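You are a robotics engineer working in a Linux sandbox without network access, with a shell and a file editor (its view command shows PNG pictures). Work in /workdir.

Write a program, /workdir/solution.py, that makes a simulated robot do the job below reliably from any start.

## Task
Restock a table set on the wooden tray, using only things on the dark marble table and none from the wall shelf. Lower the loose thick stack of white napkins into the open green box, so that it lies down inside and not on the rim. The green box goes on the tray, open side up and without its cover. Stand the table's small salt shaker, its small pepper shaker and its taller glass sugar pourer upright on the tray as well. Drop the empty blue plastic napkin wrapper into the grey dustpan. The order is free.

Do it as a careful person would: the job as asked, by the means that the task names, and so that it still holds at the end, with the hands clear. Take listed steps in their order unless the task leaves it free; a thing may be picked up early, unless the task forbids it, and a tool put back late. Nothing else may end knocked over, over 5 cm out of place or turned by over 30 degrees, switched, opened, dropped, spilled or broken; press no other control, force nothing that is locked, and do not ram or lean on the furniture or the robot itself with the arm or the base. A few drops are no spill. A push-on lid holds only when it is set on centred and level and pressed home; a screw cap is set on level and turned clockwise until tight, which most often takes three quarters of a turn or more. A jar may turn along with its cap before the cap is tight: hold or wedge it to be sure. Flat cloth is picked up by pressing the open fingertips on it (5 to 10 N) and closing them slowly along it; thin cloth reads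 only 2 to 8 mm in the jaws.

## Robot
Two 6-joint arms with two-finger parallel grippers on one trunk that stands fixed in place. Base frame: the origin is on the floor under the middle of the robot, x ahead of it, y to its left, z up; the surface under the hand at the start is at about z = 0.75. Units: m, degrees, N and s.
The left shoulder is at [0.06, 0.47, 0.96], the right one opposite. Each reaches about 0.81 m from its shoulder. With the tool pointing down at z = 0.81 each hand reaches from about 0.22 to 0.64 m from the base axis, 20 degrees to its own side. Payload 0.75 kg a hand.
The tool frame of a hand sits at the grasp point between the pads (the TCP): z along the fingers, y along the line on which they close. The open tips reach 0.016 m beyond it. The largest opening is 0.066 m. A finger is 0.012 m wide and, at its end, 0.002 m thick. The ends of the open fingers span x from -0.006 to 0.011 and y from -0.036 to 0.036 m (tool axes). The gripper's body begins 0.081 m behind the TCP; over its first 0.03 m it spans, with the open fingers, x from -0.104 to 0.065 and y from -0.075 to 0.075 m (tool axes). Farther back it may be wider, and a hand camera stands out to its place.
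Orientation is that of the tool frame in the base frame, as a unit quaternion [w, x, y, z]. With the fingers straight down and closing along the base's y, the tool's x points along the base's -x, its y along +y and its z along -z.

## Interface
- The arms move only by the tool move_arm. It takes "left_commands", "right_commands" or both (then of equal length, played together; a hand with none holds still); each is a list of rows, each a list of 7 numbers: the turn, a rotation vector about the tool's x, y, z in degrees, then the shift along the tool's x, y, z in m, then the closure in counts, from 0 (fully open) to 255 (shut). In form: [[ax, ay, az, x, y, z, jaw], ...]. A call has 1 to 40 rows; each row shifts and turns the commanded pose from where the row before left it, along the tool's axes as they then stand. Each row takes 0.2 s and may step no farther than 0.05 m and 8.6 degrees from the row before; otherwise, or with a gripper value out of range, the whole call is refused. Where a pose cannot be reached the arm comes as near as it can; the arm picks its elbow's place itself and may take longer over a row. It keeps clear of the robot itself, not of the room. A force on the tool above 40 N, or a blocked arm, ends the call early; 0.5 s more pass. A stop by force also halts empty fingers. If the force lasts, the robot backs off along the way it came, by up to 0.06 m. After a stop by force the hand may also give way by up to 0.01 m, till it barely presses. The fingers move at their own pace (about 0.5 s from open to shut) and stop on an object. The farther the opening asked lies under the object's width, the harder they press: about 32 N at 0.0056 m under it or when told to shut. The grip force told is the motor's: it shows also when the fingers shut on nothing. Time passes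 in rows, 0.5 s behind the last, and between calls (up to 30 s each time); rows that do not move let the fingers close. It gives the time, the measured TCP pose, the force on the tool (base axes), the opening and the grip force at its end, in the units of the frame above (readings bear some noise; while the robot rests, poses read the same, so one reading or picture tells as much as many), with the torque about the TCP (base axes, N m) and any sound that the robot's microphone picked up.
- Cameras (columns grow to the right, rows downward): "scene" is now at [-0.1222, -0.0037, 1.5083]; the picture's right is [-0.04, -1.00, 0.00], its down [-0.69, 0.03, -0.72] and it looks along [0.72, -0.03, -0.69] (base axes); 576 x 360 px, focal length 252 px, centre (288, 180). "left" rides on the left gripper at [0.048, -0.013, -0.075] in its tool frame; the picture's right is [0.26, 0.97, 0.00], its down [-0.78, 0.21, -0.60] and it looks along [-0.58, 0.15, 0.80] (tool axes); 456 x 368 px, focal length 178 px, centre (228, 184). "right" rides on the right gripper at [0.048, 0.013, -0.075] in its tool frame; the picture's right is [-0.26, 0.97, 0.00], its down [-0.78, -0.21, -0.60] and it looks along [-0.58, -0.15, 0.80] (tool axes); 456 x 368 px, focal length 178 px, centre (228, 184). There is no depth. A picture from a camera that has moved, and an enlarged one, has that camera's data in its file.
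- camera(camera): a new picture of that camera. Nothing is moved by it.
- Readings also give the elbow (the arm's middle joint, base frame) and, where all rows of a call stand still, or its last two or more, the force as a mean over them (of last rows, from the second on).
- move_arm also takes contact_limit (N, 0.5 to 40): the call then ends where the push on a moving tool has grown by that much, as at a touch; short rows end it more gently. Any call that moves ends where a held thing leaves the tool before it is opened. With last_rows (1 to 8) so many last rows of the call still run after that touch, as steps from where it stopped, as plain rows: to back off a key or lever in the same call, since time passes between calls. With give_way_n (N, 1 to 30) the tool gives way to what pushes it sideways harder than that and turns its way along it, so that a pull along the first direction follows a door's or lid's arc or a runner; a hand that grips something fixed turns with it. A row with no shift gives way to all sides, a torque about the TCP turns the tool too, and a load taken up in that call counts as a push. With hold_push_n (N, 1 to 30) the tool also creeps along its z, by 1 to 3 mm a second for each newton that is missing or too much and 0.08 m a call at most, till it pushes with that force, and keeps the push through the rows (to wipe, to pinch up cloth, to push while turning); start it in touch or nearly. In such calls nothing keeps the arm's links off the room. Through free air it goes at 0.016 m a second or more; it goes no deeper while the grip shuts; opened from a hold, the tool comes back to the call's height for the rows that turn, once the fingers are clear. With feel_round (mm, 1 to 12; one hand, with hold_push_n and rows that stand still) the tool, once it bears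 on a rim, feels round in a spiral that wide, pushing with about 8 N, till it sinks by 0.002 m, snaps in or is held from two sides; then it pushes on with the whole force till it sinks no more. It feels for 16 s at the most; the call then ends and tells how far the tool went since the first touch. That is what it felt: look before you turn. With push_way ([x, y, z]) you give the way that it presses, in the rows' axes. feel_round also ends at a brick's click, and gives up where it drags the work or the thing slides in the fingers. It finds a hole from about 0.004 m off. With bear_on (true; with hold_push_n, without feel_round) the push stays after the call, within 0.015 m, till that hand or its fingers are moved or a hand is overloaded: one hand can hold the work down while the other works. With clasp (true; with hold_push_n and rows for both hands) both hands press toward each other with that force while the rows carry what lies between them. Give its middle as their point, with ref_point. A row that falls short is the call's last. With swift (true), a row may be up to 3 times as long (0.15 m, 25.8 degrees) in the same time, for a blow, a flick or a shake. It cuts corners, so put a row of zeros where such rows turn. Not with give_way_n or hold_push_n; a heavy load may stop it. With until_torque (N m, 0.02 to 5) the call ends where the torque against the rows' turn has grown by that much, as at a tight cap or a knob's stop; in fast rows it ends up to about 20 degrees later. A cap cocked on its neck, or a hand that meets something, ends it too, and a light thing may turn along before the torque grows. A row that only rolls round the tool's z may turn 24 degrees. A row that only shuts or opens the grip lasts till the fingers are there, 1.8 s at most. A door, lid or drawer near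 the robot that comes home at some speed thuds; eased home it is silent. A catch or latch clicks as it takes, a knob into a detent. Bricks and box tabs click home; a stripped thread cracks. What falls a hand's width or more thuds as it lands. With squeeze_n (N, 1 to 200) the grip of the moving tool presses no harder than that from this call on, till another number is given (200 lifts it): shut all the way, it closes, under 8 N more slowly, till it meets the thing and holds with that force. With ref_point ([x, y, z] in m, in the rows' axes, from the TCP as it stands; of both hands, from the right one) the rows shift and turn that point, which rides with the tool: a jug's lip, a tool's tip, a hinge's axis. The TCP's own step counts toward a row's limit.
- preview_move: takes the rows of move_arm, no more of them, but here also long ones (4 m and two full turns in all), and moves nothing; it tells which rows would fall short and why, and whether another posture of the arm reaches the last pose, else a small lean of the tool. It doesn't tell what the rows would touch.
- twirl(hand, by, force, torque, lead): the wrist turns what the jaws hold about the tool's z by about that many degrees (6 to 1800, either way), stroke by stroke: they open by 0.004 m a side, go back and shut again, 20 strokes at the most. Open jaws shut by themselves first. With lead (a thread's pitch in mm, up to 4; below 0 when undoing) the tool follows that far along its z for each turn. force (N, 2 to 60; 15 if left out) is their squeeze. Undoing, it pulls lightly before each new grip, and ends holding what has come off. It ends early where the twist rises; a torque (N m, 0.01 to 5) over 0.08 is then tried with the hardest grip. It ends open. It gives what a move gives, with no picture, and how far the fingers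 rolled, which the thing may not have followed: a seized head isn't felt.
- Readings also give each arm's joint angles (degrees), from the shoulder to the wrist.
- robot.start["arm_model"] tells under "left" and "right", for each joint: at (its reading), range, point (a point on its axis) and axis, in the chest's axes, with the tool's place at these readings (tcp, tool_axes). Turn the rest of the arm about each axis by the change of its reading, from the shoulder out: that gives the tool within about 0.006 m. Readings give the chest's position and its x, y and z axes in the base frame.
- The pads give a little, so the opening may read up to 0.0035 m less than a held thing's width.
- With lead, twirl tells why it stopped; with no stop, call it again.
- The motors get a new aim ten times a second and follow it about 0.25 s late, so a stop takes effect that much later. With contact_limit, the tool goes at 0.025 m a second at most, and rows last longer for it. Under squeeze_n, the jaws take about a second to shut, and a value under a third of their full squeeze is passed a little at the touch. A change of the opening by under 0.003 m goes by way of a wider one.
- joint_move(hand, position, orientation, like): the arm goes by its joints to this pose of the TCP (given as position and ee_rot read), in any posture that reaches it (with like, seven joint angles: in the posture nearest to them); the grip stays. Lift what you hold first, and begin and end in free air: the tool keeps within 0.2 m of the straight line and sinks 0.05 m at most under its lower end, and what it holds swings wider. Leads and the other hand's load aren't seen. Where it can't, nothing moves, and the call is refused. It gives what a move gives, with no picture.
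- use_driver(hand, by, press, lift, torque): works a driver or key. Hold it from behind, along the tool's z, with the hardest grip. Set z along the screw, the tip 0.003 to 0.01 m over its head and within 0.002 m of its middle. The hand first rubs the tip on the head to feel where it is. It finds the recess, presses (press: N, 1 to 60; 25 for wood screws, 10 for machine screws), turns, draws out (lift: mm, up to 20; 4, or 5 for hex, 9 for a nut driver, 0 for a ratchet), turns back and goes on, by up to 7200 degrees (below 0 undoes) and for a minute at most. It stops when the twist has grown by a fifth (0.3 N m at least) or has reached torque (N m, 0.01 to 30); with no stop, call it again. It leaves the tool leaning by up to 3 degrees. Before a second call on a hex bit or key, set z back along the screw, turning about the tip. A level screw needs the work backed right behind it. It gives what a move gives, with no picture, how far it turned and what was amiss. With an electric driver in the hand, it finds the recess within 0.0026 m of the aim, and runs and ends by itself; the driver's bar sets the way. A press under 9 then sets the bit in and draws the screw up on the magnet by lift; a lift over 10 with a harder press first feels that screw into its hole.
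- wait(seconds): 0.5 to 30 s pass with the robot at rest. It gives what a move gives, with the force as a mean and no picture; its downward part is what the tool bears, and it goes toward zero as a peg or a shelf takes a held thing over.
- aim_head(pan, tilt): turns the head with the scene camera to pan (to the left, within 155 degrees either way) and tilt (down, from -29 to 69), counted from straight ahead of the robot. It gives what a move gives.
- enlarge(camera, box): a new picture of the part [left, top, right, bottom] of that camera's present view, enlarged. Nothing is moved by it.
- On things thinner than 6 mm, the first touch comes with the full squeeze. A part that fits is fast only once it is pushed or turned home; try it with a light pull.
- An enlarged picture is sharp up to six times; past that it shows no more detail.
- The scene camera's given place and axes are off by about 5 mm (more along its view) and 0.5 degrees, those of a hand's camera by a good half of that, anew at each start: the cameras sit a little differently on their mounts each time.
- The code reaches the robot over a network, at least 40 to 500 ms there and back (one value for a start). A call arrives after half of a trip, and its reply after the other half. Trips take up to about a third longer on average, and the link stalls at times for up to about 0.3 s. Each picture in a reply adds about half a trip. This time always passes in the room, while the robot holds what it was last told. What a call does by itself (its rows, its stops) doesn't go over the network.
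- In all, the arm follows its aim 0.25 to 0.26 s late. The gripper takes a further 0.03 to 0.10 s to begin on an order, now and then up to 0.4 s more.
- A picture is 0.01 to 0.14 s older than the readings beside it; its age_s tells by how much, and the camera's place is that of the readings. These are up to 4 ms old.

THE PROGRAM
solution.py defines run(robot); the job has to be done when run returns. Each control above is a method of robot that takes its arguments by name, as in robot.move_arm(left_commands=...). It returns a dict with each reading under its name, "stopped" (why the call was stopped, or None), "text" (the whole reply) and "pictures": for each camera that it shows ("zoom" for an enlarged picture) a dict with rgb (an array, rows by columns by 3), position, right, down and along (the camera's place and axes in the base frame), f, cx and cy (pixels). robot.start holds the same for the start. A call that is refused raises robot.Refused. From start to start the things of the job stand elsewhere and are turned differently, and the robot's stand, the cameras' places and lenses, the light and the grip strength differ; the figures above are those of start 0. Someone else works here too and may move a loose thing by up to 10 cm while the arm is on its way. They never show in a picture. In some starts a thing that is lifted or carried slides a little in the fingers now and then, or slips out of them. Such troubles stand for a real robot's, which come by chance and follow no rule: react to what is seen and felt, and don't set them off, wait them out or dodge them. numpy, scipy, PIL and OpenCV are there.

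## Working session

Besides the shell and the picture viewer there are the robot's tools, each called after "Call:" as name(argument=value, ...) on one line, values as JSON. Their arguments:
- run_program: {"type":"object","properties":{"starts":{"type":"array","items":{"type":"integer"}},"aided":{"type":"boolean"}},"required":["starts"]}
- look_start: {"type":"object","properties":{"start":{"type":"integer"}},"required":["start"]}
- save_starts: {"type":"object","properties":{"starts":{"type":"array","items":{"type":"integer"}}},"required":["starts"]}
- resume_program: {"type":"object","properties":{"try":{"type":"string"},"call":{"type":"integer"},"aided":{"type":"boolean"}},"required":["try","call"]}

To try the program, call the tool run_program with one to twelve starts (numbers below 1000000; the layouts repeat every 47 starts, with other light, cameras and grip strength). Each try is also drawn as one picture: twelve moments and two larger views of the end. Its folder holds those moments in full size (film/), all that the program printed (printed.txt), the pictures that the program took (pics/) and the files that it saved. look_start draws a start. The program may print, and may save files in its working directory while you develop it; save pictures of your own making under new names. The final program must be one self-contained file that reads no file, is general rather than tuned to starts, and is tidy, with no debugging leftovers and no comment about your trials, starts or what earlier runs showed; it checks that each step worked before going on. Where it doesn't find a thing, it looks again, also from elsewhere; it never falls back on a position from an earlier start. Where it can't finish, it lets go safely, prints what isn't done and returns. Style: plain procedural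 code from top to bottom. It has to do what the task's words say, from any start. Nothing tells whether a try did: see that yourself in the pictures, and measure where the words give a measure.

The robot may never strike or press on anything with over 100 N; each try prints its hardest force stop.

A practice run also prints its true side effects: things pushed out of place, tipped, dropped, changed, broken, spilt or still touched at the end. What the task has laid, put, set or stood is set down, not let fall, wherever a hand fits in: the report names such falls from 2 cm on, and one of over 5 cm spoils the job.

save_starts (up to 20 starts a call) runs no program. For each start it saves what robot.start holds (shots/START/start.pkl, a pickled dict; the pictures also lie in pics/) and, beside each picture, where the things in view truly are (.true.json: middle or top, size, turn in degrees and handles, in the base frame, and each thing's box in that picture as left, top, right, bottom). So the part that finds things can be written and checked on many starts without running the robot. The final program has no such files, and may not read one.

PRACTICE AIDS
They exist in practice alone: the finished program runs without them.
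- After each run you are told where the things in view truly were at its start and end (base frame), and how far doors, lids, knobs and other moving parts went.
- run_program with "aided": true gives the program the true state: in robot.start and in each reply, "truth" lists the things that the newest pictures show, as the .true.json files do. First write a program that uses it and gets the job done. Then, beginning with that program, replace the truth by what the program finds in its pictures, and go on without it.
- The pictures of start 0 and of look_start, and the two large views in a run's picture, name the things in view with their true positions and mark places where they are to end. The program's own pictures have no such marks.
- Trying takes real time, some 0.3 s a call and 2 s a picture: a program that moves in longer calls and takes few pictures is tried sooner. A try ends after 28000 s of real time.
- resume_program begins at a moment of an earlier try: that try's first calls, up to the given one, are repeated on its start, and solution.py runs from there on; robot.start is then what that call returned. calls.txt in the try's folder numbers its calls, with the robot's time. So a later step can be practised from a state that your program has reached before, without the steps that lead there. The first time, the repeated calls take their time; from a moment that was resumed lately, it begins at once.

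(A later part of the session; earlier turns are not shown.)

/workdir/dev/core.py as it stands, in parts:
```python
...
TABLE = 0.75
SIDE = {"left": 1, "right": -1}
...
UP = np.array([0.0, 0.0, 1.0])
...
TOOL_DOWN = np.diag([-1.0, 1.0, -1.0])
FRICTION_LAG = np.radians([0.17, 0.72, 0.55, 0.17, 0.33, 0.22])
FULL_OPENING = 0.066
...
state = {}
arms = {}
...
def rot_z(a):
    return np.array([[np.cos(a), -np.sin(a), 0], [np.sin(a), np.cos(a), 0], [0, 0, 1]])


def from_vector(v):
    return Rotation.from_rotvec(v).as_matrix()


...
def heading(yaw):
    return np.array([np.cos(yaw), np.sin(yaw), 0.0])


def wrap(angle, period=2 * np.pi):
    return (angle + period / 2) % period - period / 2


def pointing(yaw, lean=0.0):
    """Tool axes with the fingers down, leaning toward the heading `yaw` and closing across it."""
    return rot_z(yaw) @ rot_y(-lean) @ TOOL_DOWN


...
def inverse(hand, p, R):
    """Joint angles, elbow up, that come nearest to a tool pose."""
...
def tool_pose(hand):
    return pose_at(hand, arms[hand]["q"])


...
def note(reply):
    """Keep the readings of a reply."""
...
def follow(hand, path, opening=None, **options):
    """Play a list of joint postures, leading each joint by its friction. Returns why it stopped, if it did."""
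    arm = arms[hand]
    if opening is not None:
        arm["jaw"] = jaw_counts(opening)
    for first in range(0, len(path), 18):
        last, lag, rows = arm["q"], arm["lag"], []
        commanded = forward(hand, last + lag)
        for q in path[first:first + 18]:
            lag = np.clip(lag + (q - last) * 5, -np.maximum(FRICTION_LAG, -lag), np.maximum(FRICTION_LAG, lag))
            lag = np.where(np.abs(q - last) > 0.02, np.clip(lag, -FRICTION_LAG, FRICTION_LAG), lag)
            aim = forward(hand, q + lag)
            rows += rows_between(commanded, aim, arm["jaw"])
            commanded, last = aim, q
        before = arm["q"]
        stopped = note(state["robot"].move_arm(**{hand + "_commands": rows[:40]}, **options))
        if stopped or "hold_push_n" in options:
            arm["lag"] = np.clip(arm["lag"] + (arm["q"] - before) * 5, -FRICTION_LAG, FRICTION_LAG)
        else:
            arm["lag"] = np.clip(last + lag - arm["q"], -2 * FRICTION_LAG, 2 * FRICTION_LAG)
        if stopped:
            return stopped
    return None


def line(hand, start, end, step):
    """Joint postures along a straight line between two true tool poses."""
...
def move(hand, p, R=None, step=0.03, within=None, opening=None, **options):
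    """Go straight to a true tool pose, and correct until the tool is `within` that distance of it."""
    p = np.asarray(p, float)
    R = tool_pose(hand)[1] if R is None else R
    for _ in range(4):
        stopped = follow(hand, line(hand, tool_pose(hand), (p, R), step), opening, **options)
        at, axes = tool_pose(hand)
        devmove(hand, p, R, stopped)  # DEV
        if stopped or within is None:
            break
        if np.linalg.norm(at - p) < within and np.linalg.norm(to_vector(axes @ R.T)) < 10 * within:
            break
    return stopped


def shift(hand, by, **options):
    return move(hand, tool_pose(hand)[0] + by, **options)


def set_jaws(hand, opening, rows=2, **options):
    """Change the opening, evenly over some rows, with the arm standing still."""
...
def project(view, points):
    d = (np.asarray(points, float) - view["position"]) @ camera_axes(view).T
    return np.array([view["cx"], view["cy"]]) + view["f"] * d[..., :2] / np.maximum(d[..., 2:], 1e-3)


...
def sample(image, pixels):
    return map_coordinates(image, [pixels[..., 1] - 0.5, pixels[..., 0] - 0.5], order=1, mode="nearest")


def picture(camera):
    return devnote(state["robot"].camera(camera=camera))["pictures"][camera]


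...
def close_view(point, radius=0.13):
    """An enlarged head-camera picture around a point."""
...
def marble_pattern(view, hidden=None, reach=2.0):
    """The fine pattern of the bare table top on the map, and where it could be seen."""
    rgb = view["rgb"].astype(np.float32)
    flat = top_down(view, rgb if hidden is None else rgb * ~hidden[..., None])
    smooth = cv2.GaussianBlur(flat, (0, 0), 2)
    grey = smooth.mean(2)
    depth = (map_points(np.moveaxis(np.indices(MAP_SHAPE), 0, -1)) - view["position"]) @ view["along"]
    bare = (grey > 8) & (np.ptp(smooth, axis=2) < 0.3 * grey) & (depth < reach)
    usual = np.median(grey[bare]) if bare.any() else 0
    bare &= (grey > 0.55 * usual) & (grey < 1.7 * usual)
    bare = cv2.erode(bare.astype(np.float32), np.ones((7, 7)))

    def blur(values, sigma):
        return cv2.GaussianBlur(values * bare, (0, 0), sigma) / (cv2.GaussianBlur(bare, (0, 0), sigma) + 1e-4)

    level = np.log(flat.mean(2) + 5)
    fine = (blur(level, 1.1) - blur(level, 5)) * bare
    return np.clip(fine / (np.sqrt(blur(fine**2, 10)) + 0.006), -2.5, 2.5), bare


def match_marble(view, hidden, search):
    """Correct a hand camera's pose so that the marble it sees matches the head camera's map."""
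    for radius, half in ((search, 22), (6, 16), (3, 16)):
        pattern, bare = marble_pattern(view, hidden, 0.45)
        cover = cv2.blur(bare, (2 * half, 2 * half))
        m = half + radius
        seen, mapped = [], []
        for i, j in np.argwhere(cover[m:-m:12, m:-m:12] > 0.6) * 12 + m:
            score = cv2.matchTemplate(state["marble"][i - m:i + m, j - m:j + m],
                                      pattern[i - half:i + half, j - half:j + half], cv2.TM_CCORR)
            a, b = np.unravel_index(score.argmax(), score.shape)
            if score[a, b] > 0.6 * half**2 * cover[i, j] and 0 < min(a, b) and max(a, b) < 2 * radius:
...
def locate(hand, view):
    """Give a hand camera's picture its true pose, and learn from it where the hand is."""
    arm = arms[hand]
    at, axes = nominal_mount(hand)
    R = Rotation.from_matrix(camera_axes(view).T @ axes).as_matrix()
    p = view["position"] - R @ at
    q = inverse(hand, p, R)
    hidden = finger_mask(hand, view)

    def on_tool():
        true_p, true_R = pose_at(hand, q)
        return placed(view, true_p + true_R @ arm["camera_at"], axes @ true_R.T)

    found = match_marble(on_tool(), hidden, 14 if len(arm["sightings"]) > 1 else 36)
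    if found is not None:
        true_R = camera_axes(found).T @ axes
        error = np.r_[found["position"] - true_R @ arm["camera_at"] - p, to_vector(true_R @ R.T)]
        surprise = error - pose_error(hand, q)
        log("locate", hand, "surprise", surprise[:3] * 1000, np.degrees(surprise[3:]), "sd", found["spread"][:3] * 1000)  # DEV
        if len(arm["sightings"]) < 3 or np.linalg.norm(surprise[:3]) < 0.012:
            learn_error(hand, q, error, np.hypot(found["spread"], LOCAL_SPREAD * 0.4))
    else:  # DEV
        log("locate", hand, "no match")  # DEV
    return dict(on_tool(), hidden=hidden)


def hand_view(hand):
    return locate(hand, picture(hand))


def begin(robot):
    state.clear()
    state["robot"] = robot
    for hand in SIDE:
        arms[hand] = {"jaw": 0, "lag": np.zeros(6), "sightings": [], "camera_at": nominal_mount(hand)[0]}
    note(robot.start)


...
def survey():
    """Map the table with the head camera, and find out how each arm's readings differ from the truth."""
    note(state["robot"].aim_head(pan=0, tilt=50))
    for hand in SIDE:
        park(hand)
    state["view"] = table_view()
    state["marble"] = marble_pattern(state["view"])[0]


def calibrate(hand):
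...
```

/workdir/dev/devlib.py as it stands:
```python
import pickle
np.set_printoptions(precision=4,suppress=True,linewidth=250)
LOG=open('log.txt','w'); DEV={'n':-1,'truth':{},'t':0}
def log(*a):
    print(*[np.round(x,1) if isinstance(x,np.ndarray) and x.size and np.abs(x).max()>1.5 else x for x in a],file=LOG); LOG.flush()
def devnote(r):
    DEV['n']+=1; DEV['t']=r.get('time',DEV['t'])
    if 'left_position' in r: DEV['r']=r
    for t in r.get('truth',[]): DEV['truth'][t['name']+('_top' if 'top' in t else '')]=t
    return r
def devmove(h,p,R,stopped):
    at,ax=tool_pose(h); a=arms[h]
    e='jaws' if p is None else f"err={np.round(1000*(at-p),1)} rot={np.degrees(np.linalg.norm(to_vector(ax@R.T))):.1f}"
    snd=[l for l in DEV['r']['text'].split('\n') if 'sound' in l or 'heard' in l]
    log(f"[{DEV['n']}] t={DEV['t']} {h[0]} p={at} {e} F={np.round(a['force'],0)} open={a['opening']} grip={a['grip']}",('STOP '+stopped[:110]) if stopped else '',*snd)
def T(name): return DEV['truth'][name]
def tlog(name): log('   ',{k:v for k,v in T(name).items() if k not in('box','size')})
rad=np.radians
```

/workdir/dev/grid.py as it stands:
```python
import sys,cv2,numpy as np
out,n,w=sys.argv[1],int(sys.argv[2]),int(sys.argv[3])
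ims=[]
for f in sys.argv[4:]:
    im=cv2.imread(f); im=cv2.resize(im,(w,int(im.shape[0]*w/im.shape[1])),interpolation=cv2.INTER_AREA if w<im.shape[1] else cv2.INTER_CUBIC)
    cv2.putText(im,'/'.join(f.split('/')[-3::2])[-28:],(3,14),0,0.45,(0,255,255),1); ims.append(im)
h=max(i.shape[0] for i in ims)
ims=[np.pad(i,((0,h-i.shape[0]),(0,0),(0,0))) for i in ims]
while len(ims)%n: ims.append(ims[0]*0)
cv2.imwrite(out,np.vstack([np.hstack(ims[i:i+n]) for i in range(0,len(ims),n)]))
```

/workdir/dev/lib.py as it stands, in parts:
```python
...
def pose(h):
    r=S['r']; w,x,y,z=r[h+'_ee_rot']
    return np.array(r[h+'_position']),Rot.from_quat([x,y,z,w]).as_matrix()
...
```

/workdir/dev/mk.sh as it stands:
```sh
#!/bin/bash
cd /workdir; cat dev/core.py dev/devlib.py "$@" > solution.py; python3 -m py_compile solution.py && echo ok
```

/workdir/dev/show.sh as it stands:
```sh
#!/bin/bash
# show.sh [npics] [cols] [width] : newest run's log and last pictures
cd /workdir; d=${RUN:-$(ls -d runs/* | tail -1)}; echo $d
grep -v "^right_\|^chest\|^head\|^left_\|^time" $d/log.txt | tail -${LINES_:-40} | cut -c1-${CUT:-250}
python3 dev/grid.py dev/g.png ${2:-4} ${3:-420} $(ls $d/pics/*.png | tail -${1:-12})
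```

```bash
cd /workdir; LINES_=70 CUT=200 dev/show.sh 24 6 330
```

```text
runs/009_start15
[11] t=10.9 l p=[0.4185 0.3997 0.9765] err=[-1.5 -0.3 -3.5] rot=0.5 F=[-12.   2.  -2.] open=0.066 grip=0.0 
[13] t=13.4 l p=[0.3312 0.2743 0.9797] err=[ 1.2  4.3 -0.3] rot=0.5 F=[-12.   7.  -5.] open=0.066 grip=0.0 
[15] t=17.0 l p=[0.33   0.1005 0.9762] err=[-0.   0.5 -3.8] rot=0.7 F=[-10.  14.  -3.] open=0.066 grip=0.0 
mount left [-0.3  1.4 -4. ] 0.4345596329704473
locate left no match
locate left surprise [-6.5 -0.3  0.9] [ 0.2075  0.49   -0.8473] sd [1.8 2.3 1.6]
locate left surprise [4.3 0.2 0.3] [ 0.5351 -0.2582 -0.3672] sd [1.4 3.5 1.4]
[17] t=21.8 l p=[0.373  0.2293 0.8934] err=[-2.  -0.7 -6.6] rot=1.3 F=[ 14. -10.  -2.] open=0.066 grip=0.0 
[18] t=22.9 l p=[0.3749 0.2302 0.8995] err=[-0.1  0.2 -0.5] rot=0.2 F=[ 9. -8. -5.] open=0.066 grip=0.1 
locate left surprise [ 5.3 -3.8  4.8] [0.7 1.8 0.4] sd [1.9 1.9 2.5]
stack 415.2448425292969 225.98455810546875 (107.56695556640625, 105.28682708740234) 7.1864752769470215
[20] t=25.9 l p=[0.379  0.2535 0.8388] err=[-0.9  0.  -1.2] rot=0.6 F=[ 2. -4.  6.] open=0.066 grip=0.2 
[21] t=26.8 l p=[0.3768 0.2541 0.8381] err=[-3.   0.7 -1.9] rot=0.6 F=[-6.  4. -3.] open=0.066 grip=0.0 
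[22] t=27.7 l p=[0.379  0.2524 0.8393] err=[-0.9 -1.  -0.7] rot=0.1 F=[-4.  2. -4.] open=0.066 grip=0.1 
[23] t=28.6 l p=[0.3805 0.2536 0.8397] err=[ 0.6  0.2 -0.3] rot=0.2 F=[ 3. -3. -7.] open=0.066 grip=0.1 
locate left surprise [-0.3117  0.6837 -1.1009] [ 0.3256  0.3135 -0.0779] sd [0.7111 1.2271 1.0906]
[25] t=31.7 l p=[0.3774 0.2544 0.7726] err=[-2.5  1.   0.6] rot=0.3 F=[ 5. -2.  7.] open=0.066 grip=0.0 
[26] t=32.6 l p=[0.3784 0.2541 0.7707] err=[-1.5  0.7 -1.3] rot=0.4 F=[-9.  7.  5.] open=0.066 grip=0.1 
[27] t=33.5 l p=[0.3807 0.2539 0.7711] err=[ 0.9  0.4 -0.9] rot=0.4 F=[-8.  5.  2.] open=0.066 grip=0.2 
    {'name': 'napkin stack', 'centre': [0.424, 0.227, 0.767], 'corners': [[0.48, 0.181, 0.783], [0.469, 0.283, 0.772], [0.368, 0.273, 0.763], [0.377, 0.169, 0.784]], 'top_z': 0.784}
[30] t=37.3 l p=[0.3828 0.252  0.7724] jaws F=[-6.  5.  1.] open=0.0519 grip=9.4 
    {'name': 'napkin stack', 'centre': [0.426, 0.225, 0.768], 'corners': [[0.482, 0.178, 0.783], [0.47, 0.281, 0.754], [0.37, 0.27, 0.764], [0.379, 0.17, 0.755]], 'top_z': 0.787}
[33] t=39.6 l p=[0.3817 0.2519 0.7976] err=[  1.9  -1.6 -32.4] rot=0.4 F=[-1.  0.  7.] open=0.0299 grip=0.1 STOP stopped in row 5 (left hand): the held thing left the tool; the commanded pose is now t
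    {'name': 'napkin stack', 'centre': [0.432, 0.219, 0.767], 'corners': [[0.487, 0.172, 0.784], [0.478, 0.274, 0.752], [0.376, 0.265, 0.762], [0.384, 0.162, 0.784]], 'top_z': 0.784}
[36] t=41.8 l p=[0.3852 0.2511 0.7934] err=[ 5.3 -2.4 21.4] rot=2.1 F=[-5.  4.  8.] open=0.0229 grip=9.6 STOP stopped in row 4 (left hand): the force on the tool passed its limit at 43 N (the readings
[37] t=44.6 l p=[0.3855 0.2513 0.7947] jaws F=[-2.  2.  0.] open=0.0662 grip=0.1 
[38] t=45.9 l p=[0.3814 0.2508 0.8566] err=[ 1.6 -2.7 -3.4] rot=0.6 F=[ -2.   1. -10.] open=0.0662 grip=0.0 
[39] t=48.0 l p=[0.3927 0.2153 0.9043] err=[ 2.7 -0.7  4.3] rot=1.2 F=[-11.  10.  -3.] open=0.0662 grip=0.0 
[40] t=49.0 l p=[0.3889 0.2155 0.8996] err=[-1.1 -0.5 -0.4] rot=0.5 F=[ 1. -1.  4.] open=0.0662 grip=0.1 
locate left surprise [ 0.0968  0.6596 -0.6403] [ 0.1299  0.0862 -0.2002] sd [0.7064 1.1546 0.689 ]
stack 429.0457458496094 212.94677734375 (108.11526489257812, 105.12612915039062) 3.756427764892578
[42] t=52.1 l p=[0.397  0.2372 0.8415] err=[-1.3 -2.7  1.5] rot=0.7 F=[ 1. -2.  5.] open=0.0662 grip=0.0 
[43] t=53.0 l p=[0.3979 0.2401 0.8391] err=[-0.4  0.3 -0.9] rot=0.2 F=[-7.  3.  2.] open=0.0662 grip=0.0 
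locate left surprise [-1.0412  0.5812 -0.5782] [-0.0878 -0.3929 -0.1082] sd [1.4 1.7 3.1]
[45] t=55.9 l p=[0.4053 0.235  0.793 ] err=[ 6.9 -4.8 21. ] rot=2.0 F=[-9.  6. 32.] open=0.0662 grip=0.0 
[46] t=57.2 l p=[0.3989 0.2393 0.7678] err=[ 0.5 -0.6 -4.2] rot=0.5 F=[ 1.  1. 28.] open=0.0661 grip=0.0 
[47] t=58.2 l p=[0.3988 0.2395 0.768 ] err=[ 0.4 -0.4 -4. ] rot=0.2 F=[ 9. -7.  8.] open=0.0661 grip=0.1 
[48] t=59.1 l p=[0.3982 0.2396 0.7681] err=[-0.1 -0.3 -3.9] rot=0.5 F=[11. -7.  1.] open=0.0662 grip=0.1 
    {'name': 'napkin stack', 'centre': [0.442, 0.21, 0.768], 'corners': [[0.496, 0.161, 0.753], [0.491, 0.263, 0.754], [0.389, 0.258, 0.762], [0.392, 0.155, 0.783]], 'top_z': 0.786}
[51] t=62.9 l p=[0.3969 0.2432 0.7682] jaws F=[12. -5.  3.] open=0.0333 grip=29.3 
    {'name': 'napkin stack', 'centre': [0.444, 0.209, 0.768], 'corners': [[0.498, 0.16, 0.754], [0.491, 0.263, 0.755], [0.391, 0.256, 0.763], [0.394, 0.156, 0.787]], 'top_z': 0.787}
[54] t=65.8 l p=[0.3984 0.2335 0.8235] err=[ 0.  -6.4 -6.5] rot=0.4 F=[ 6. -4. -9.] open=0.0327 grip=27.4 
    {'name': 'napkin stack', 'centre': [0.445, 0.198, 0.823], 'corners': [[0.499, 0.149, 0.809], [0.492, 0.253, 0.81], [0.392, 0.246, 0.817], [0.395, 0.146, 0.842]], 'top_z': 0.842}
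[57] t=68.5 l p=[0.399  0.2385 0.77  ] err=[ 0.6 -1.4 -2. ] rot=0.4 F=[ 4. -4.  7.] open=0.0327 grip=27.0 
[58] t=71.1 l p=[0.399  0.2386 0.7698] jaws F=[ 2. -1.  0.] open=0.0658 grip=0.1 
[59] t=72.7 l p=[0.399  0.2406 0.8554] err=[ 0.7  0.7 -4.6] rot=0.4 F=[ -3.   1. -10.] open=0.0658 grip=0.1 
[60] t=74.9 l p=[0.4067 0.1982 0.8981] err=[ 0.7 -1.8 -1.9] rot=0.5 F=[-12.  11.  -1.] open=0.0658 grip=0.1 
[61] t=75.8 l p=[0.4057 0.1993 0.8972] err=[-0.3 -0.7 -2.8] rot=0.2 F=[ 9. -8. -0.] open=0.0658 grip=0.1 
[62] t=76.7 l p=[0.4046 0.2008 0.897 ] err=[-1.4  0.8 -3. ] rot=0.7 F=[-1. -0. -7.] open=0.0658 grip=0.1 
[63] t=77.7 l p=[0.4078 0.1994 0.8998] err=[ 1.8 -0.6 -0.2] rot=0.1 F=[ 1. -0. -5.] open=0.0658 grip=0.2 
locate left surprise [ 0.0051  0.1232 -0.095 ] [ 0.0446  0.0247 -0.0152] sd [0.7048 1.3073 0.5703]
stack 446.63262939453125 197.0822296142578 (109.08531951904297, 105.39131927490234) 3.6142849922180176
[65] t=80.8 l p=[0.4097 0.2285 0.8383] err=[-0.3 -0.9 -1.7] rot=0.5 F=[ 3. -4.  6.] open=0.0658 grip=0.1 
[66] t=81.7 l p=[0.4083 0.2307 0.8373] err=[-1.7  1.3 -2.7] rot=0.3 F=[ 7. -4. -2.] open=0.0658 grip=0.1 
[67] t=82.7 l p=[0.4104 0.2286 0.8399] err=[ 0.4 -0.8 -0.1] rot=0.2 F=[-4.  3. -6.] open=0.0658 grip=0.0 
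locate left surprise [ 0.4734  0.2497 -0.1029] [-0.0749  0.0982  0.0363] sd [1.6 1.8 2.4]
[69] t=85.6 l p=[0.4089 0.2292 0.7726] err=[-1.1 -0.2  0.6] rot=0.4 F=[ 2. -1.  6.] open=0.0658 grip=0.0 
    {'name': 'napkin stack', 'centre': [0.451, 0.2, 0.769], 'corners': [[0.506, 0.152, 0.755], [0.5, 0.254, 0.756], [0.398, 0.248, 0.773], [0.402, 0.145, 0.783]], 'top_z': 0.787}
[72] t=89.8 l p=[0.4088 0.2291 0.7711] jaws F=[ 4. -2.  5.] open=0.0556 grip=3.5 
    {'name': 'napkin stack', 'centre': [0.451, 0.199, 0.768], 'corners': [[0.505, 0.15, 0.755], [0.499, 0.253, 0.756], [0.398, 0.247, 0.762], [0.401, 0.145, 0.784]], 'top_z': 0.787}
[75] t=92.5 l p=[0.4106 0.2292 0.8126] err=[  0.6  -0.1 -17.4] rot=0.6 F=[-4.  2.  5.] open=0.0317 grip=0.1 STOP stopped in row 8 (left hand): the held thing left the tool; the commanded pose is now t
    {'name': 'napkin stack', 'centre': [0.453, 0.197, 0.769], 'corners': [[0.507, 0.147, 0.755], [0.503, 0.25, 0.756], [0.4, 0.246, 0.774], [0.402, 0.142, 0.783]], 'top_z': 0.788}
[78] t=95.4 l p=[0.4121 0.2285 0.7976] err=[ 2.1 -0.8 25.6] rot=1.6 F=[-2.  1.  6.] open=0.0087 grip=6.8 STOP stopped in row 6 (left hand): the force on the tool passed its limit at 41 N (the readings
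[79] t=97.8 l p=[0.4112 0.229  0.7976] jaws F=[ 7. -5.  2.] open=0.066 grip=0.0 
[80] t=99.1 l p=[0.4104 0.2293 0.8626] err=[ 0.4 -0.1  2.6] rot=0.7 F=[ -1.   2. -10.] open=0.066 grip=0.0 
[81] t=101.4 l p=[0.4073 0.1949 0.905 ] err=[ 0.3 -0.1  5. ] rot=0.3 F=[-4.  4. -2.] open=0.066 grip=0.1 
[82] t=102.3 l p=[0.4068 0.1949 0.903 ] err=[-0.2 -0.1  3. ] rot=0.4 F=[ 4. -5.  4.] open=0.066 grip=0.0 
[83] t=103.2 l p=[0.407  0.1948 0.9017] err=[-0.  -0.2  1.7] rot=0.2 F=[-14.  10.  -2.] open=0.066 grip=0.0 
locate left surprise [0.1252 0.1721 0.228 ] [0.0175 0.0514 0.1119] sd [0.6 1.5 0.6]
stack 447.3797912597656 191.5282745361328 (108.59434509277344, 106.4260025024414) 13.076650619506836
```

View /workdir/dev/g.png

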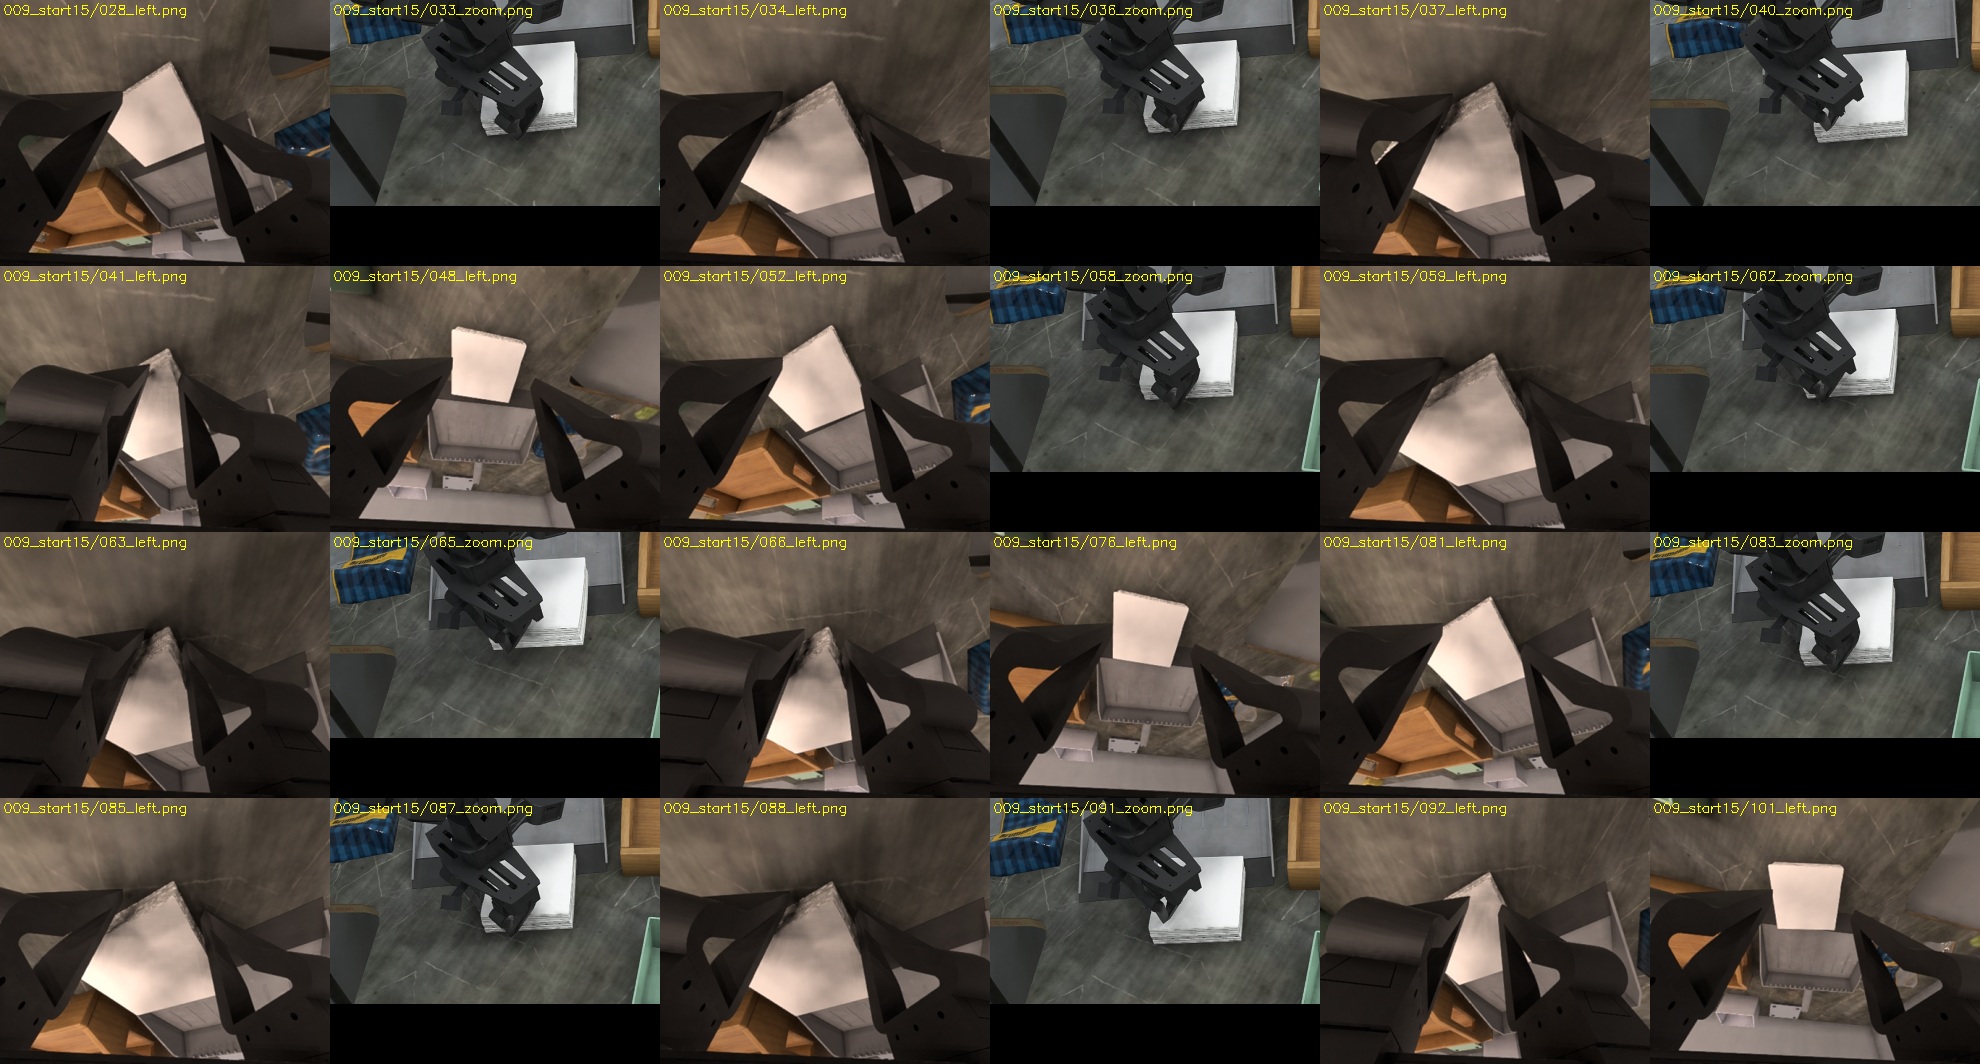

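```bash
cd /workdir
cat > dev/t_lag2.py <<'E'
import sys,time,os
os.chdir('/tmp')
for f in('lib','reg','kin'): exec(open(f'/workdir/dev/{f}.py').read())
from scipy.optimize import least_squares
for run in ('008_start21','008_start15'):
    D=pickle.load(open(f'/workdir/runs/{run}/data.pkl','rb'))
    for h in SIDE:
        Q=[];C=[]
        for hh,cmd,r in D['log'][:-4]:
            if hh!=h: continue
            S['r']=r; Q.append(inverse(h,*pose(h))); C.append(inverse(h,*cmd))
        Q,C=np.degrees(Q)[1:37],np.degrees(C)[1:37]
        out=[]
        for j in range(6):
            def sim(x):
                e=[]
                for i in range(0,36,4):
                    prev=C[i-1,j] if i else 0
                    lag=np.sign(C[i,j]-prev)*x[0]*x[2]; 
                    for k in range(1,4):
                        d=C[i+k,j]-C[i+k-1,j]; new=np.clip(lag+d,-x[0],x[0])*x[1]
                        if i: e.append(d-(new-lag)-(Q[i+k,j]-Q[i+k-1,j]))
                        lag=new
                return np.array(e)
            s=least_squares(sim,[.4,.9,.9],bounds=([0,.3,0],[2,1,1.5]),loss='soft_l1',f_scale=.1)
            out.append('f%.2f c%.2f b%.2f r%.2f'%(*s.x,np.std(s.fun)))
        print(h[0],' | '.join(out))
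        if h=='left' and run[-1]=='1':
            for j in(1,2): print(np.round(np.diff(C[:25,j]),1),'\n',np.round((C-Q)[1:25,j],1))
E
python3 dev/t_lag2.py
```

```text
l f0.34 c0.75 b0.17 r0.16 | f0.77 c0.88 b1.05 r0.13 | f0.47 c1.00 b1.40 r0.26 | f0.33 c0.60 b0.44 r0.14 | f0.25 c1.00 b0.76 r0.19 | f0.38 c0.58 b0.61 r0.22
[ -0.6  -0.2  -0.   21.4  -1.   -0.3  -0.3 -40.1   0.4   0.9   0.4  17.2  -0.1  -0.1   0.6 -12.6   0.5  -0.2  -0.8  13.1   0.8   0.7  -0.3   1.2] 
 [-0.5 -0.7 -0.7  0.9 -0.4 -0.7 -1.  -0.5  0.   0.9  0.8  0.9  0.7  0.5  0.9 -0.6  0.1 -0.1 -0.4  0.8  0.5  0.6  0.3  0.6]
[ -0.2  -1.1   1.2 -31.4  -0.9   0.8  -0.   42.   -0.7   1.   -0.1  -6.2   1.4  -2.1   0.2  -1.3   3.4   0.8   0.  -16.4   1.9   0.8  -0.8  10.5] 
 [-0.3 -0.4  0.7 -0.8 -0.5  0.4  0.3  0.2 -0.6  0.3  0.1 -0.7  0.4 -0.5 -0.3 -0.5  0.5  0.5  0.3 -0.8  0.8  0.6 -0.3  0.1]
r f0.52 c0.35 b0.49 r0.15 | f0.82 c0.99 b1.13 r0.08 | f0.57 c1.00 b1.28 r0.33 | f0.06 c0.56 b0.60 r0.08 | f0.48 c0.69 b0.80 r0.12 | f0.13 c0.48 b1.14 r0.12
l f0.21 c1.00 b1.50 r0.11 | f0.94 c0.94 b0.99 r0.11 | f0.45 c0.99 b1.35 r0.20 | f0.29 c0.91 b1.10 r0.08 | f0.73 c0.51 b0.54 r0.21 | f0.41 c0.48 b0.40 r0.14
r f0.37 c0.60 b0.45 r0.14 | f0.89 c0.92 b1.06 r0.11 | f0.85 c0.79 b0.95 r0.30 | f0.38 c0.33 b0.01 r0.10 | f0.48 c0.69 b0.61 r0.21 | f0.25 c0.73 b1.08 r0.16
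```

```bash
cd /workdir; python3 - <<'E'
s=open('dev/core.py').read()
s=s.replace("FRICTION_LAG = np.radians([0.17, 0.72, 0.55, 0.17, 0.33, 0.22])","FRICTION_LAG = np.radians([0.18, 0.78, 0.5, 0.15, 0.3, 0.18])")
s=s.replace("""            lag = np.clip(lag + (q - last) * 5, -np.maximum(FRICTION_LAG, -lag), np.maximum(FRICTION_LAG, lag))
            lag = np.where(np.abs(q - last) > 0.02, np.clip(lag, -FRICTION_LAG, FRICTION_LAG), lag)
""","""            lag = np.clip(lag + 4 * (q - last), -FRICTION_LAG, FRICTION_LAG)
""")
s=s.replace("""        if stopped or "hold_push_n" in options:
            arm["lag"] = np.clip(arm["lag"] + (arm["q"] - before) * 5, -FRICTION_LAG, FRICTION_LAG)
        else:
            arm["lag"] = np.clip(last + lag - arm["q"], -2 * FRICTION_LAG, 2 * FRICTION_LAG)
        if stopped:
            return stopped
""","""        if stopped:
            arm["lag"] = np.zeros(6)
            return stopped
        slack = np.where(np.abs(arm["q"] - before) > FRICTION_LAG, 0, last - arm["q"])
        arm["lag"] = np.clip(lag + slack, -FRICTION_LAG, FRICTION_LAG)
""")
s=s.replace("    for _ in range(4):\n        stopped = follow","    for _ in range(5):\n        stopped = follow")
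s=s.replace("""    bare = (grey > 8) & (np.ptp(smooth, axis=2) < 0.3 * grey) & (depth < reach)
    usual = np.median(grey[bare]) if bare.any() else 0
    bare &= (grey > 0.55 * usual) & (grey < 1.7 * usual)
    bare = cv2.erode(bare.astype(np.float32), np.ones((7, 7)))
""","""    bare = (grey > 8) & (depth < reach)
    sure = bare & state.get("bare", np.ptp(smooth, axis=2) < 0.3 * grey)
    usual = np.median(smooth[sure], axis=0) if sure.any() else np.full(3, 80.0)
    ratio = smooth / usual
    bare &= (ratio.min(2) > 0.5) & (ratio.max(2) < 1.8) & (np.ptp(ratio, axis=2) < 0.2 * ratio.mean(2))
    bare = cv2.erode(bare.astype(np.float32), np.ones((7, 7)))
""")
s=s.replace("-2.5, 2.5), bare\n","-2.5, 2.5), bare, usual\n")
s=s.replace('''"""The fine pattern of the bare table top on the map, and where it could be seen."""''','''"""The fine pattern of the bare table top on the map, where it could be seen, and its usual colour."""''')
s=s.replace("pattern, bare = marble_pattern(view, hidden, 0.45)","pattern, bare, _ = marble_pattern(view, hidden, 0.45)")
s=s.replace("""    state["marble"] = marble_pattern(state["view"])[0]
""","""    state["marble"], bare, state["table colour"] = marble_pattern(state["view"])
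    state["bare"] = bare > 0
""")
s=s.replace("""    return dict(on_tool(), hidden=hidden)
""","""    return dict(on_tool(), hidden=hidden, table=marble_pattern(on_tool(), hidden, 0.6)[2])
""")
s=s.replace("""        log("locate", hand, "surprise", surprise[:3] * 1000, np.degrees(surprise[3:]), "sd", found["spread"][:3] * 1000)  # DEV""","""        log("locate", hand, "surprise", (surprise[:3] * 1000).round(1), np.degrees(surprise[3:]).round(1), "sd", (found["spread"][:3] * 1000).round(1))  # DEV""")
open('dev/core.py','w').write(s)
E
cat > dev/exp6.py <<'E'
def cuboid(w,l,z0,z1): return np.array([[x*w/2,y*l/2,z] for x in(-1,1) for y in(-1,1) for z in(z0,z1)])
STACK=cuboid(.103,.103,0,.034); BOX=cuboid(.116,.116,0,.06)
def outline(view,pts,n=120):
    hull=cv2.convexHull(project(view,pts).astype('f4'))[:,0].astype(float)
    hull=np.r_[hull,hull[:1]]; d=np.diff(hull,axis=0); L=np.r_[0,np.cumsum(np.linalg.norm(d,axis=1))]
    s=(np.arange(n)+.5)/n*L[-1]; k=np.searchsorted(L,s)-1; t=d[k]/np.linalg.norm(d[k],axis=1,keepdims=True)
    return hull[k]+t*(s-L[k])[:,None],t[:,::-1]*[1,-1]
def fit(view,img,shape,x0):
    img=cv2.GaussianBlur(img.astype('f4'),(0,0),.7)
    def sc(x,w):
        p,n=outline(view,shape@rot_z(x[2]*10).T+[x[0],x[1],TABLE])
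        return -np.mean(np.clip(sample(img,p-w*n)-sample(img,p+w*n),0,1))
    x=np.array([x0[0],x0[1],x0[2]/10])
    for w in(12,5,1.5):
        r=minimize(sc,x,args=(w,),method='Nelder-Mead',options=dict(initial_simplex=x+np.r_[np.zeros((1,3)),np.eye(3)*w*.0005],xatol=1e-4)); x=r.x
    return np.array([x[0],x[1],TABLE]),wrap(x[2]*10,np.pi/2),-r.fun
def white(view):
    r=view['rgb']/view.get('table',state['table colour']); return np.clip((r.min(2)-1.3)/.8,0,1)
def green(view):
    r=view['rgb']/view.get('table',state['table colour']); return np.clip(((r[...,1]-r[...,0])/(r[...,1]+.3)-.05)/.12,0,1)
def true_stack():
    t=T('napkin stack'); c=np.array(t['corners']); d=c[0]-c[3]+c[1]-c[2]
    return np.array(t['centre']),wrap(np.arctan2(d[1],d[0]),np.pi/2)
def rel(tag):
    picture('left'); c,yaw=true_stack(); p,R=tool_pose('left'); k=np.array(T('napkin stack')['corners'])
    log('>>',tag,'open',arms['left']['opening'],'grip',arms['left']['grip'],'centre in tool',(R.T@(c+DEV['off']-p)*1000).round(1),'yaw',np.degrees(wrap(yaw-np.arctan2(-R[1,0],-R[0,0])-np.pi/4,np.pi/2)).round(1),'cz',c[2],'top',T('napkin stack')['top_z'])
def see_stack(h='left'):
    c,yaw=true_stack(); move(h,[c[0]-0.03,c[1],0.90],pointing(0)); v=hand_view(h)
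    c,yaw=true_stack(); p,y,s=fit(v,white(v),STACK,[c[0],c[1],yaw]); DEV['off']=(p-c)*[1,1,0]
    log('>> stack',p,np.degrees(y).round(1),round(s,2),'true',c,np.degrees(yaw).round(1)); return p,y
def grab(c,yaw,lean,z,push,h='left'):
    a=yaw+rad(-45); d=heading(a); R=pointing(a,rad(-lean))
    inset=0.022+0.003*0-max(0,np.tan(rad(lean)))*(0.784-z+.016)*.8
    p=c-d*(0.0728-inset+0.004); p[2]=z
    move(h,p+UP*.045,R,within=.002)
    move(h,p,R,step=.01); move(h,p+d*push,R,step=.004,within=.0025)
    set_jaws(h,0,4,squeeze_n=200); return p+d*push,R
def run(robot):
    begin(robot); survey(); calibrate('left'); h='left'; home=true_stack()[0]
    for lean,z,push in((0,.771,.010),(-10,.771,.010),(10,.771,.012),(0,.780,.010),(0,.771,.002)):
        c,yaw=see_stack()
        log('>> TRY',lean,z,push)
        p,R=grab(c,yaw,lean,z,push); rel('closed')
        lost=move(h,p+UP*.08,R,step=.008); rel('lifted')
        if not lost:
            R2=from_vector(R[:,1]*rad(20))@R
            lost=move(h,p+UP*.09+[0,.04,0],R,step=.02) or move(h,p+UP*.09,R2,step=.02); note(robot.wait(seconds=6)); rel('tilted'); close_view(p+UP*.08,.1)
        if not lost:
            back=(home-true_stack()[0])*[1,1,0]*0+p-(c-home)*[1,1,0]-heading(yaw-rad(45))*push
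            move(h,back+UP*.03,R,step=.02); move(h,back+UP*.003,R,step=.008)
        set_jaws(h,.066); shift(h,UP*.08)
E
dev/mk.sh dev/exp6.py
```

```text
ok
```

Call:
run_program(starts=[15,5], aided=true)

```text
start 15: the program ran to its end; ended at 186 s after 111 calls; force stops 0; side effects: none; picture: runs/010_start15/film.png
truly, at the start (base frame, m): napkin stack middle [0.42, 0.23, 0.767]; spare napkin box top [0.311, 0.001, 0.753], turned 83.0 degrees; spare napkin box middle [0.311, 0.001, 0.78], turned 83.0 degrees; tray top [0.61, -0.09, 0.759], turned -90.0 degrees; salt shaker middle [0.363, -0.133, 0.794], turned 110.0 degrees; pepper shaker middle [0.379, -0.323, 0.794], turned 98.0 degrees; sugar pourer middle [0.46, -0.43, 0.817], turned -32.0 degrees; napkin wrapper middle [0.583, 0.471, 0.763]; dustpan top [0.609, 0.244, 0.755], turned -174.0 degrees; wooden tray middle [0.61, -0.09, 0.781], turned -90.0 degrees; dustpan middle [0.647, 0.248, 0.782], turned -174.0 degrees
truly, at the end (base frame, m): napkin stack middle [0.428, 0.232, 0.767]; spare napkin box top [0.311, 0.001, 0.753], turned 83.0 degrees; spare napkin box middle [0.311, 0.001, 0.78], turned 83.0 degrees; tray top [0.61, -0.09, 0.759], turned -90.0 degrees; salt shaker middle [0.363, -0.133, 0.794], turned 110.0 degrees; pepper shaker middle [0.379, -0.323, 0.794], turned 98.0 degrees; sugar pourer middle [0.46, -0.43, 0.817], turned -32.0 degrees; napkin wrapper middle [0.583, 0.471, 0.763]; dustpan top [0.609, 0.244, 0.755], turned -174.0 degrees; dustpan middle [0.647, 0.248, 0.782], turned -174.0 degrees; wooden tray middle [0.61, -0.09, 0.781], turned -90.0 degrees

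start 5: the program ran to its end; ended at 209 s after 114 calls; force stops 0; side effects: none; picture: runs/010_start5/film.png
truly, at the start (base frame, m): napkin stack middle [0.37, 0.28, 0.767]; spare napkin box top [0.344, 0.045, 0.753], turned 104.0 degrees; spare napkin box middle [0.344, 0.045, 0.78], turned 104.0 degrees; tray top [0.56, -0.091, 0.759], turned 89.0 degrees; salt shaker middle [0.346, -0.127, 0.794], turned -37.0 degrees; pepper shaker middle [0.237, -0.11, 0.794], turned 165.0 degrees; sugar pourer middle [0.317, -0.329, 0.817], turned 70.0 degrees; napkin wrapper middle [0.533, 0.521, 0.763]; dustpan top [0.639, 0.307, 0.755], turned -1.0 degrees; dustpan middle [0.601, 0.308, 0.782], turned -1.0 degrees; wooden tray middle [0.56, -0.091, 0.781], turned 89.0 degrees
truly, at the end (base frame, m): napkin stack middle [0.373, 0.268, 0.767]; spare napkin box top [0.344, 0.045, 0.753], turned 104.0 degrees; spare napkin box middle [0.344, 0.045, 0.78], turned 104.0 degrees; tray top [0.56, -0.091, 0.759], turned 89.0 degrees; salt shaker middle [0.346, -0.127, 0.794], turned -37.0 degrees; pepper shaker middle [0.237, -0.11, 0.794], turned 165.0 degrees; sugar pourer middle [0.317, -0.329, 0.817], turned 70.0 degrees; napkin wrapper middle [0.533, 0.521, 0.763]; dustpan top [0.639, 0.307, 0.755], turned -1.0 degrees; dustpan middle [0.601, 0.308, 0.782], turned -1.0 degrees
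```

```bash
cd /workdir; for d in runs/010*; do grep ">>\|STOP\|locate\|mount" $d/log.txt | cut -c1-170; cat $d/printed.txt | tail -5; done
```

```text
mount left [-0.3  1.4 -4.1] 0.46434105125440206
locate left surprise [-7.1 -0.9  0.7] [ 0.8  0.7 -0.8] sd [2.6 0.9 1.2]
locate left surprise [ 0.7 -1.8  0.5] [-0.6  0.2 -0.2] sd [1.6 1.  0.6]
locate left surprise [ 9.1 -0.   1. ] [ 0.1  1.8 -0.2] sd [1.3 1.3 1.3]
locate left surprise [-0.8 -1.5 -0.5] [ 0.2 -0.   0. ] sd [0.5 0.9 0.5]
>> stack [0.4146 0.2273 0.75  ] 7.0 0.76 true [0.42  0.23  0.767] 7.0
>> TRY 0 0.771 0.01
>> closed open 0.0371 grip 30.1 centre in tool [-53.3  -0.3   5.9] yaw 0.6 cz 0.767 top 0.785
>> lifted open 0.0364 grip 27.8 centre in tool [-53.   -0.8   8. ] yaw 1.7 cz 0.838 top 0.858
>> tilted open 0.0364 grip 27.7 centre in tool [-54.2  -1.5  10.2] yaw 3.8 cz 0.837 top 0.878
locate left surprise [-0.1 -1.4 -0.1] [ 0.3 -0.1 -0. ] sd [0.4 0.7 0.4]
>> stack [0.4208 0.2312 0.75  ] 8.9 0.76 true [0.426 0.234 0.767] 8.7
>> TRY -10 0.771 0.01
>> closed open 0.0198 grip 30.7 centre in tool [-62.   -0.3  14.1] yaw 0.2 cz 0.769 top 0.787
>> lifted open 0.0197 grip 30.1 centre in tool [-62.   -1.4  15.5] yaw -0.3 cz 0.843 top 0.86
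>> tilted open 0.0197 grip 30.0 centre in tool [-62.4  -1.1  16.6] yaw 1.9 cz 0.837 top 0.874
locate left surprise [-0.5 -0.5  0.3] [ 0.1 -0.2  0.1] sd [0.4 0.6 0.4]
>> stack [0.4305 0.2245 0.75  ] 9.1 0.72 true [0.435 0.227 0.768] 9.0
>> TRY 10 0.771 0.012
>> closed open 0.038 grip 29.5 centre in tool [-53.8  -1.1  -7.6] yaw -3.7 cz 0.769 top 0.791
>> lifted open 0.0367 grip 25.9 centre in tool [-55.1  -1.5  -2.9] yaw -4.2 cz 0.838 top 0.865
>> tilted open 0.0367 grip 25.8 centre in tool [-56.8  -2.3  -2.2] yaw -4.4 cz 0.839 top 0.879
locate left surprise [ 0.3  0.4 -0.2] [-0.2  0.  -0. ] sd [0.5 1.  0.5]
>> stack [0.4203 0.2309 0.75  ] 9.3 0.77 true [0.426 0.234 0.767] 9.2
>> TRY 0 0.78 0.01
>> closed open 0.0381 grip 30.8 centre in tool [-49.8  -1.   11.8] yaw -0.4 cz 0.768 top 0.785
>> lifted open 0.0378 grip 29.4 centre in tool [-50.2  -1.   16.6] yaw 0.1 cz 0.839 top 0.861
>> tilted open 0.0378 grip 29.0 centre in tool [-51.   -1.1  17.5] yaw 2.7 cz 0.84 top 0.882
locate left surprise [ 0.7 -0.3  0. ] [0.1 0.2 0. ] sd [0.5 1.  0.5]
>> stack [0.4164 0.2335 0.75  ] 10.1 0.77 true [0.422 0.237 0.767] 10.1
>> TRY 0 0.771 0.002
>> closed open 0.0352 grip 30.5 centre in tool [-53.8  -0.2   2.7] yaw 0.9 cz 0.768 top 0.786
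>> lifted open 0.0346 grip 27.9 centre in tool [-54.9  -0.5   4.2] yaw 1.1 cz 0.842 top 0.861
>> tilted open 0.0346 grip 27.9 centre in tool [-55.9  -0.8   6.2] yaw 3.2 cz 0.839 top 0.877
mount left [ 5.2 -1.7 -3.1] 0.43172533917732225
locate left surprise [-2.3  9.9  4.8] [-1.4  0.8 -1.6] sd [1.1 0.6 0.5]
locate left surprise [-0.7 -1.3 -1.3] [-0.2  0.2  0.1] sd [0.5 1.4 0.5]
locate left surprise [-2.2 -2.3  0.6] [-0.2 -0.3  0.1] sd [0.5 1.2 0.5]
locate left surprise [ 0.3  0.4 -0.3] [-0.1  0.1 -0. ] sd [0.7 0.6 0.5]
>> stack [0.3678 0.2886 0.75  ] 6.9 0.77 true [0.37  0.28  0.767] 7.0
>> TRY 0 0.771 0.01
>> closed open 0.0467 grip 21.3 centre in tool [-50.3  -1.4   3.8] yaw -1.1 cz 0.768 top 0.788
>> lifted open 0.0379 grip 22.7 centre in tool [-53.5  -0.5   9.3] yaw 0.3 cz 0.836 top 0.857
>> tilted open 0.0381 grip 22.4 centre in tool [-55.   -0.7   9.8] yaw 2.5 cz 0.836 top 0.878
locate left surprise [-0.2  0.1 -0.3] [-0.  0. -0.] sd [0.7 0.5 0.6]
>> stack [0.3704 0.2783 0.75  ] 6.9 0.78 true [0.372 0.27  0.767] 7.0
>> TRY -10 0.771 0.01
>> closed open 0.0401 grip 22.1 centre in tool [-53.5  -0.7  13.2] yaw 1.1 cz 0.767 top 0.785
>> lifted open 0.0399 grip 21.7 centre in tool [-52.4   0.4  13.6] yaw 0.7 cz 0.843 top 0.861
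>> tilted open 0.0399 grip 21.9 centre in tool [-52.9  -0.6  13.5] yaw 3.0 cz 0.841 top 0.879
locate left surprise [-0.4 -0.  -0.1] [-0. -0. -0.] sd [0.6 0.5 0.5]
>> stack [0.3701 0.2808 0.75  ] 8.7 0.79 true [0.372 0.272 0.767] 9.0
>> TRY 10 0.771 0.012
>> closed open 0.0424 grip 22.2 centre in tool [-53.3  -1.1  -6.2] yaw -3.0 cz 0.768 top 0.789
>> lifted open 0.0356 grip 22.1 centre in tool [-56.   -1.1   3.6] yaw -0.1 cz 0.833 top 0.859
>> tilted open 0.0356 grip 21.4 centre in tool [-56.6  -0.5   3.4] yaw 2.5 cz 0.834 top 0.88
locate left surprise [-0.2  0.3 -0.1] [-0. -0. -0.] sd [0.6 0.5 0.5]
>> stack [0.3696 0.2792 0.75  ] 7.9 0.79 true [0.372 0.271 0.767] 8.1
>> TRY 0 0.78 0.01
>> closed open 0.0402 grip 21.3 centre in tool [-52.   -1.2  11.8] yaw 0.2 cz 0.767 top 0.785
>> lifted open 0.0379 grip 20.8 centre in tool [-52.6  -1.5  14. ] yaw 0.4 cz 0.842 top 0.861
>> tilted open 0.0379 grip 20.4 centre in tool [-53.1  -1.7  13.5] yaw 1.8 cz 0.842 top 0.881
locate left surprise [-0.2 -0.3 -0.1] [ 0. -0. -0.] sd [0.7 0.5 0.5]
>> stack [0.3712 0.2816 0.75  ] 8.1 0.8 true [0.373 0.273 0.767] 8.1
>> TRY 0 0.771 0.002
>> closed open 0.0371 grip 22.3 centre in tool [-56.6   0.    3.1] yaw 0.3 cz 0.768 top 0.786
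>> lifted open 0.0363 grip 20.3 centre in tool [-56.3  -0.7   5. ] yaw 0.1 cz 0.843 top 0.861
>> tilted open 0.036 grip 20.0 centre in tool [-56.9  -1.    5. ] yaw 1.9 cz 0.841 top 0.878
```

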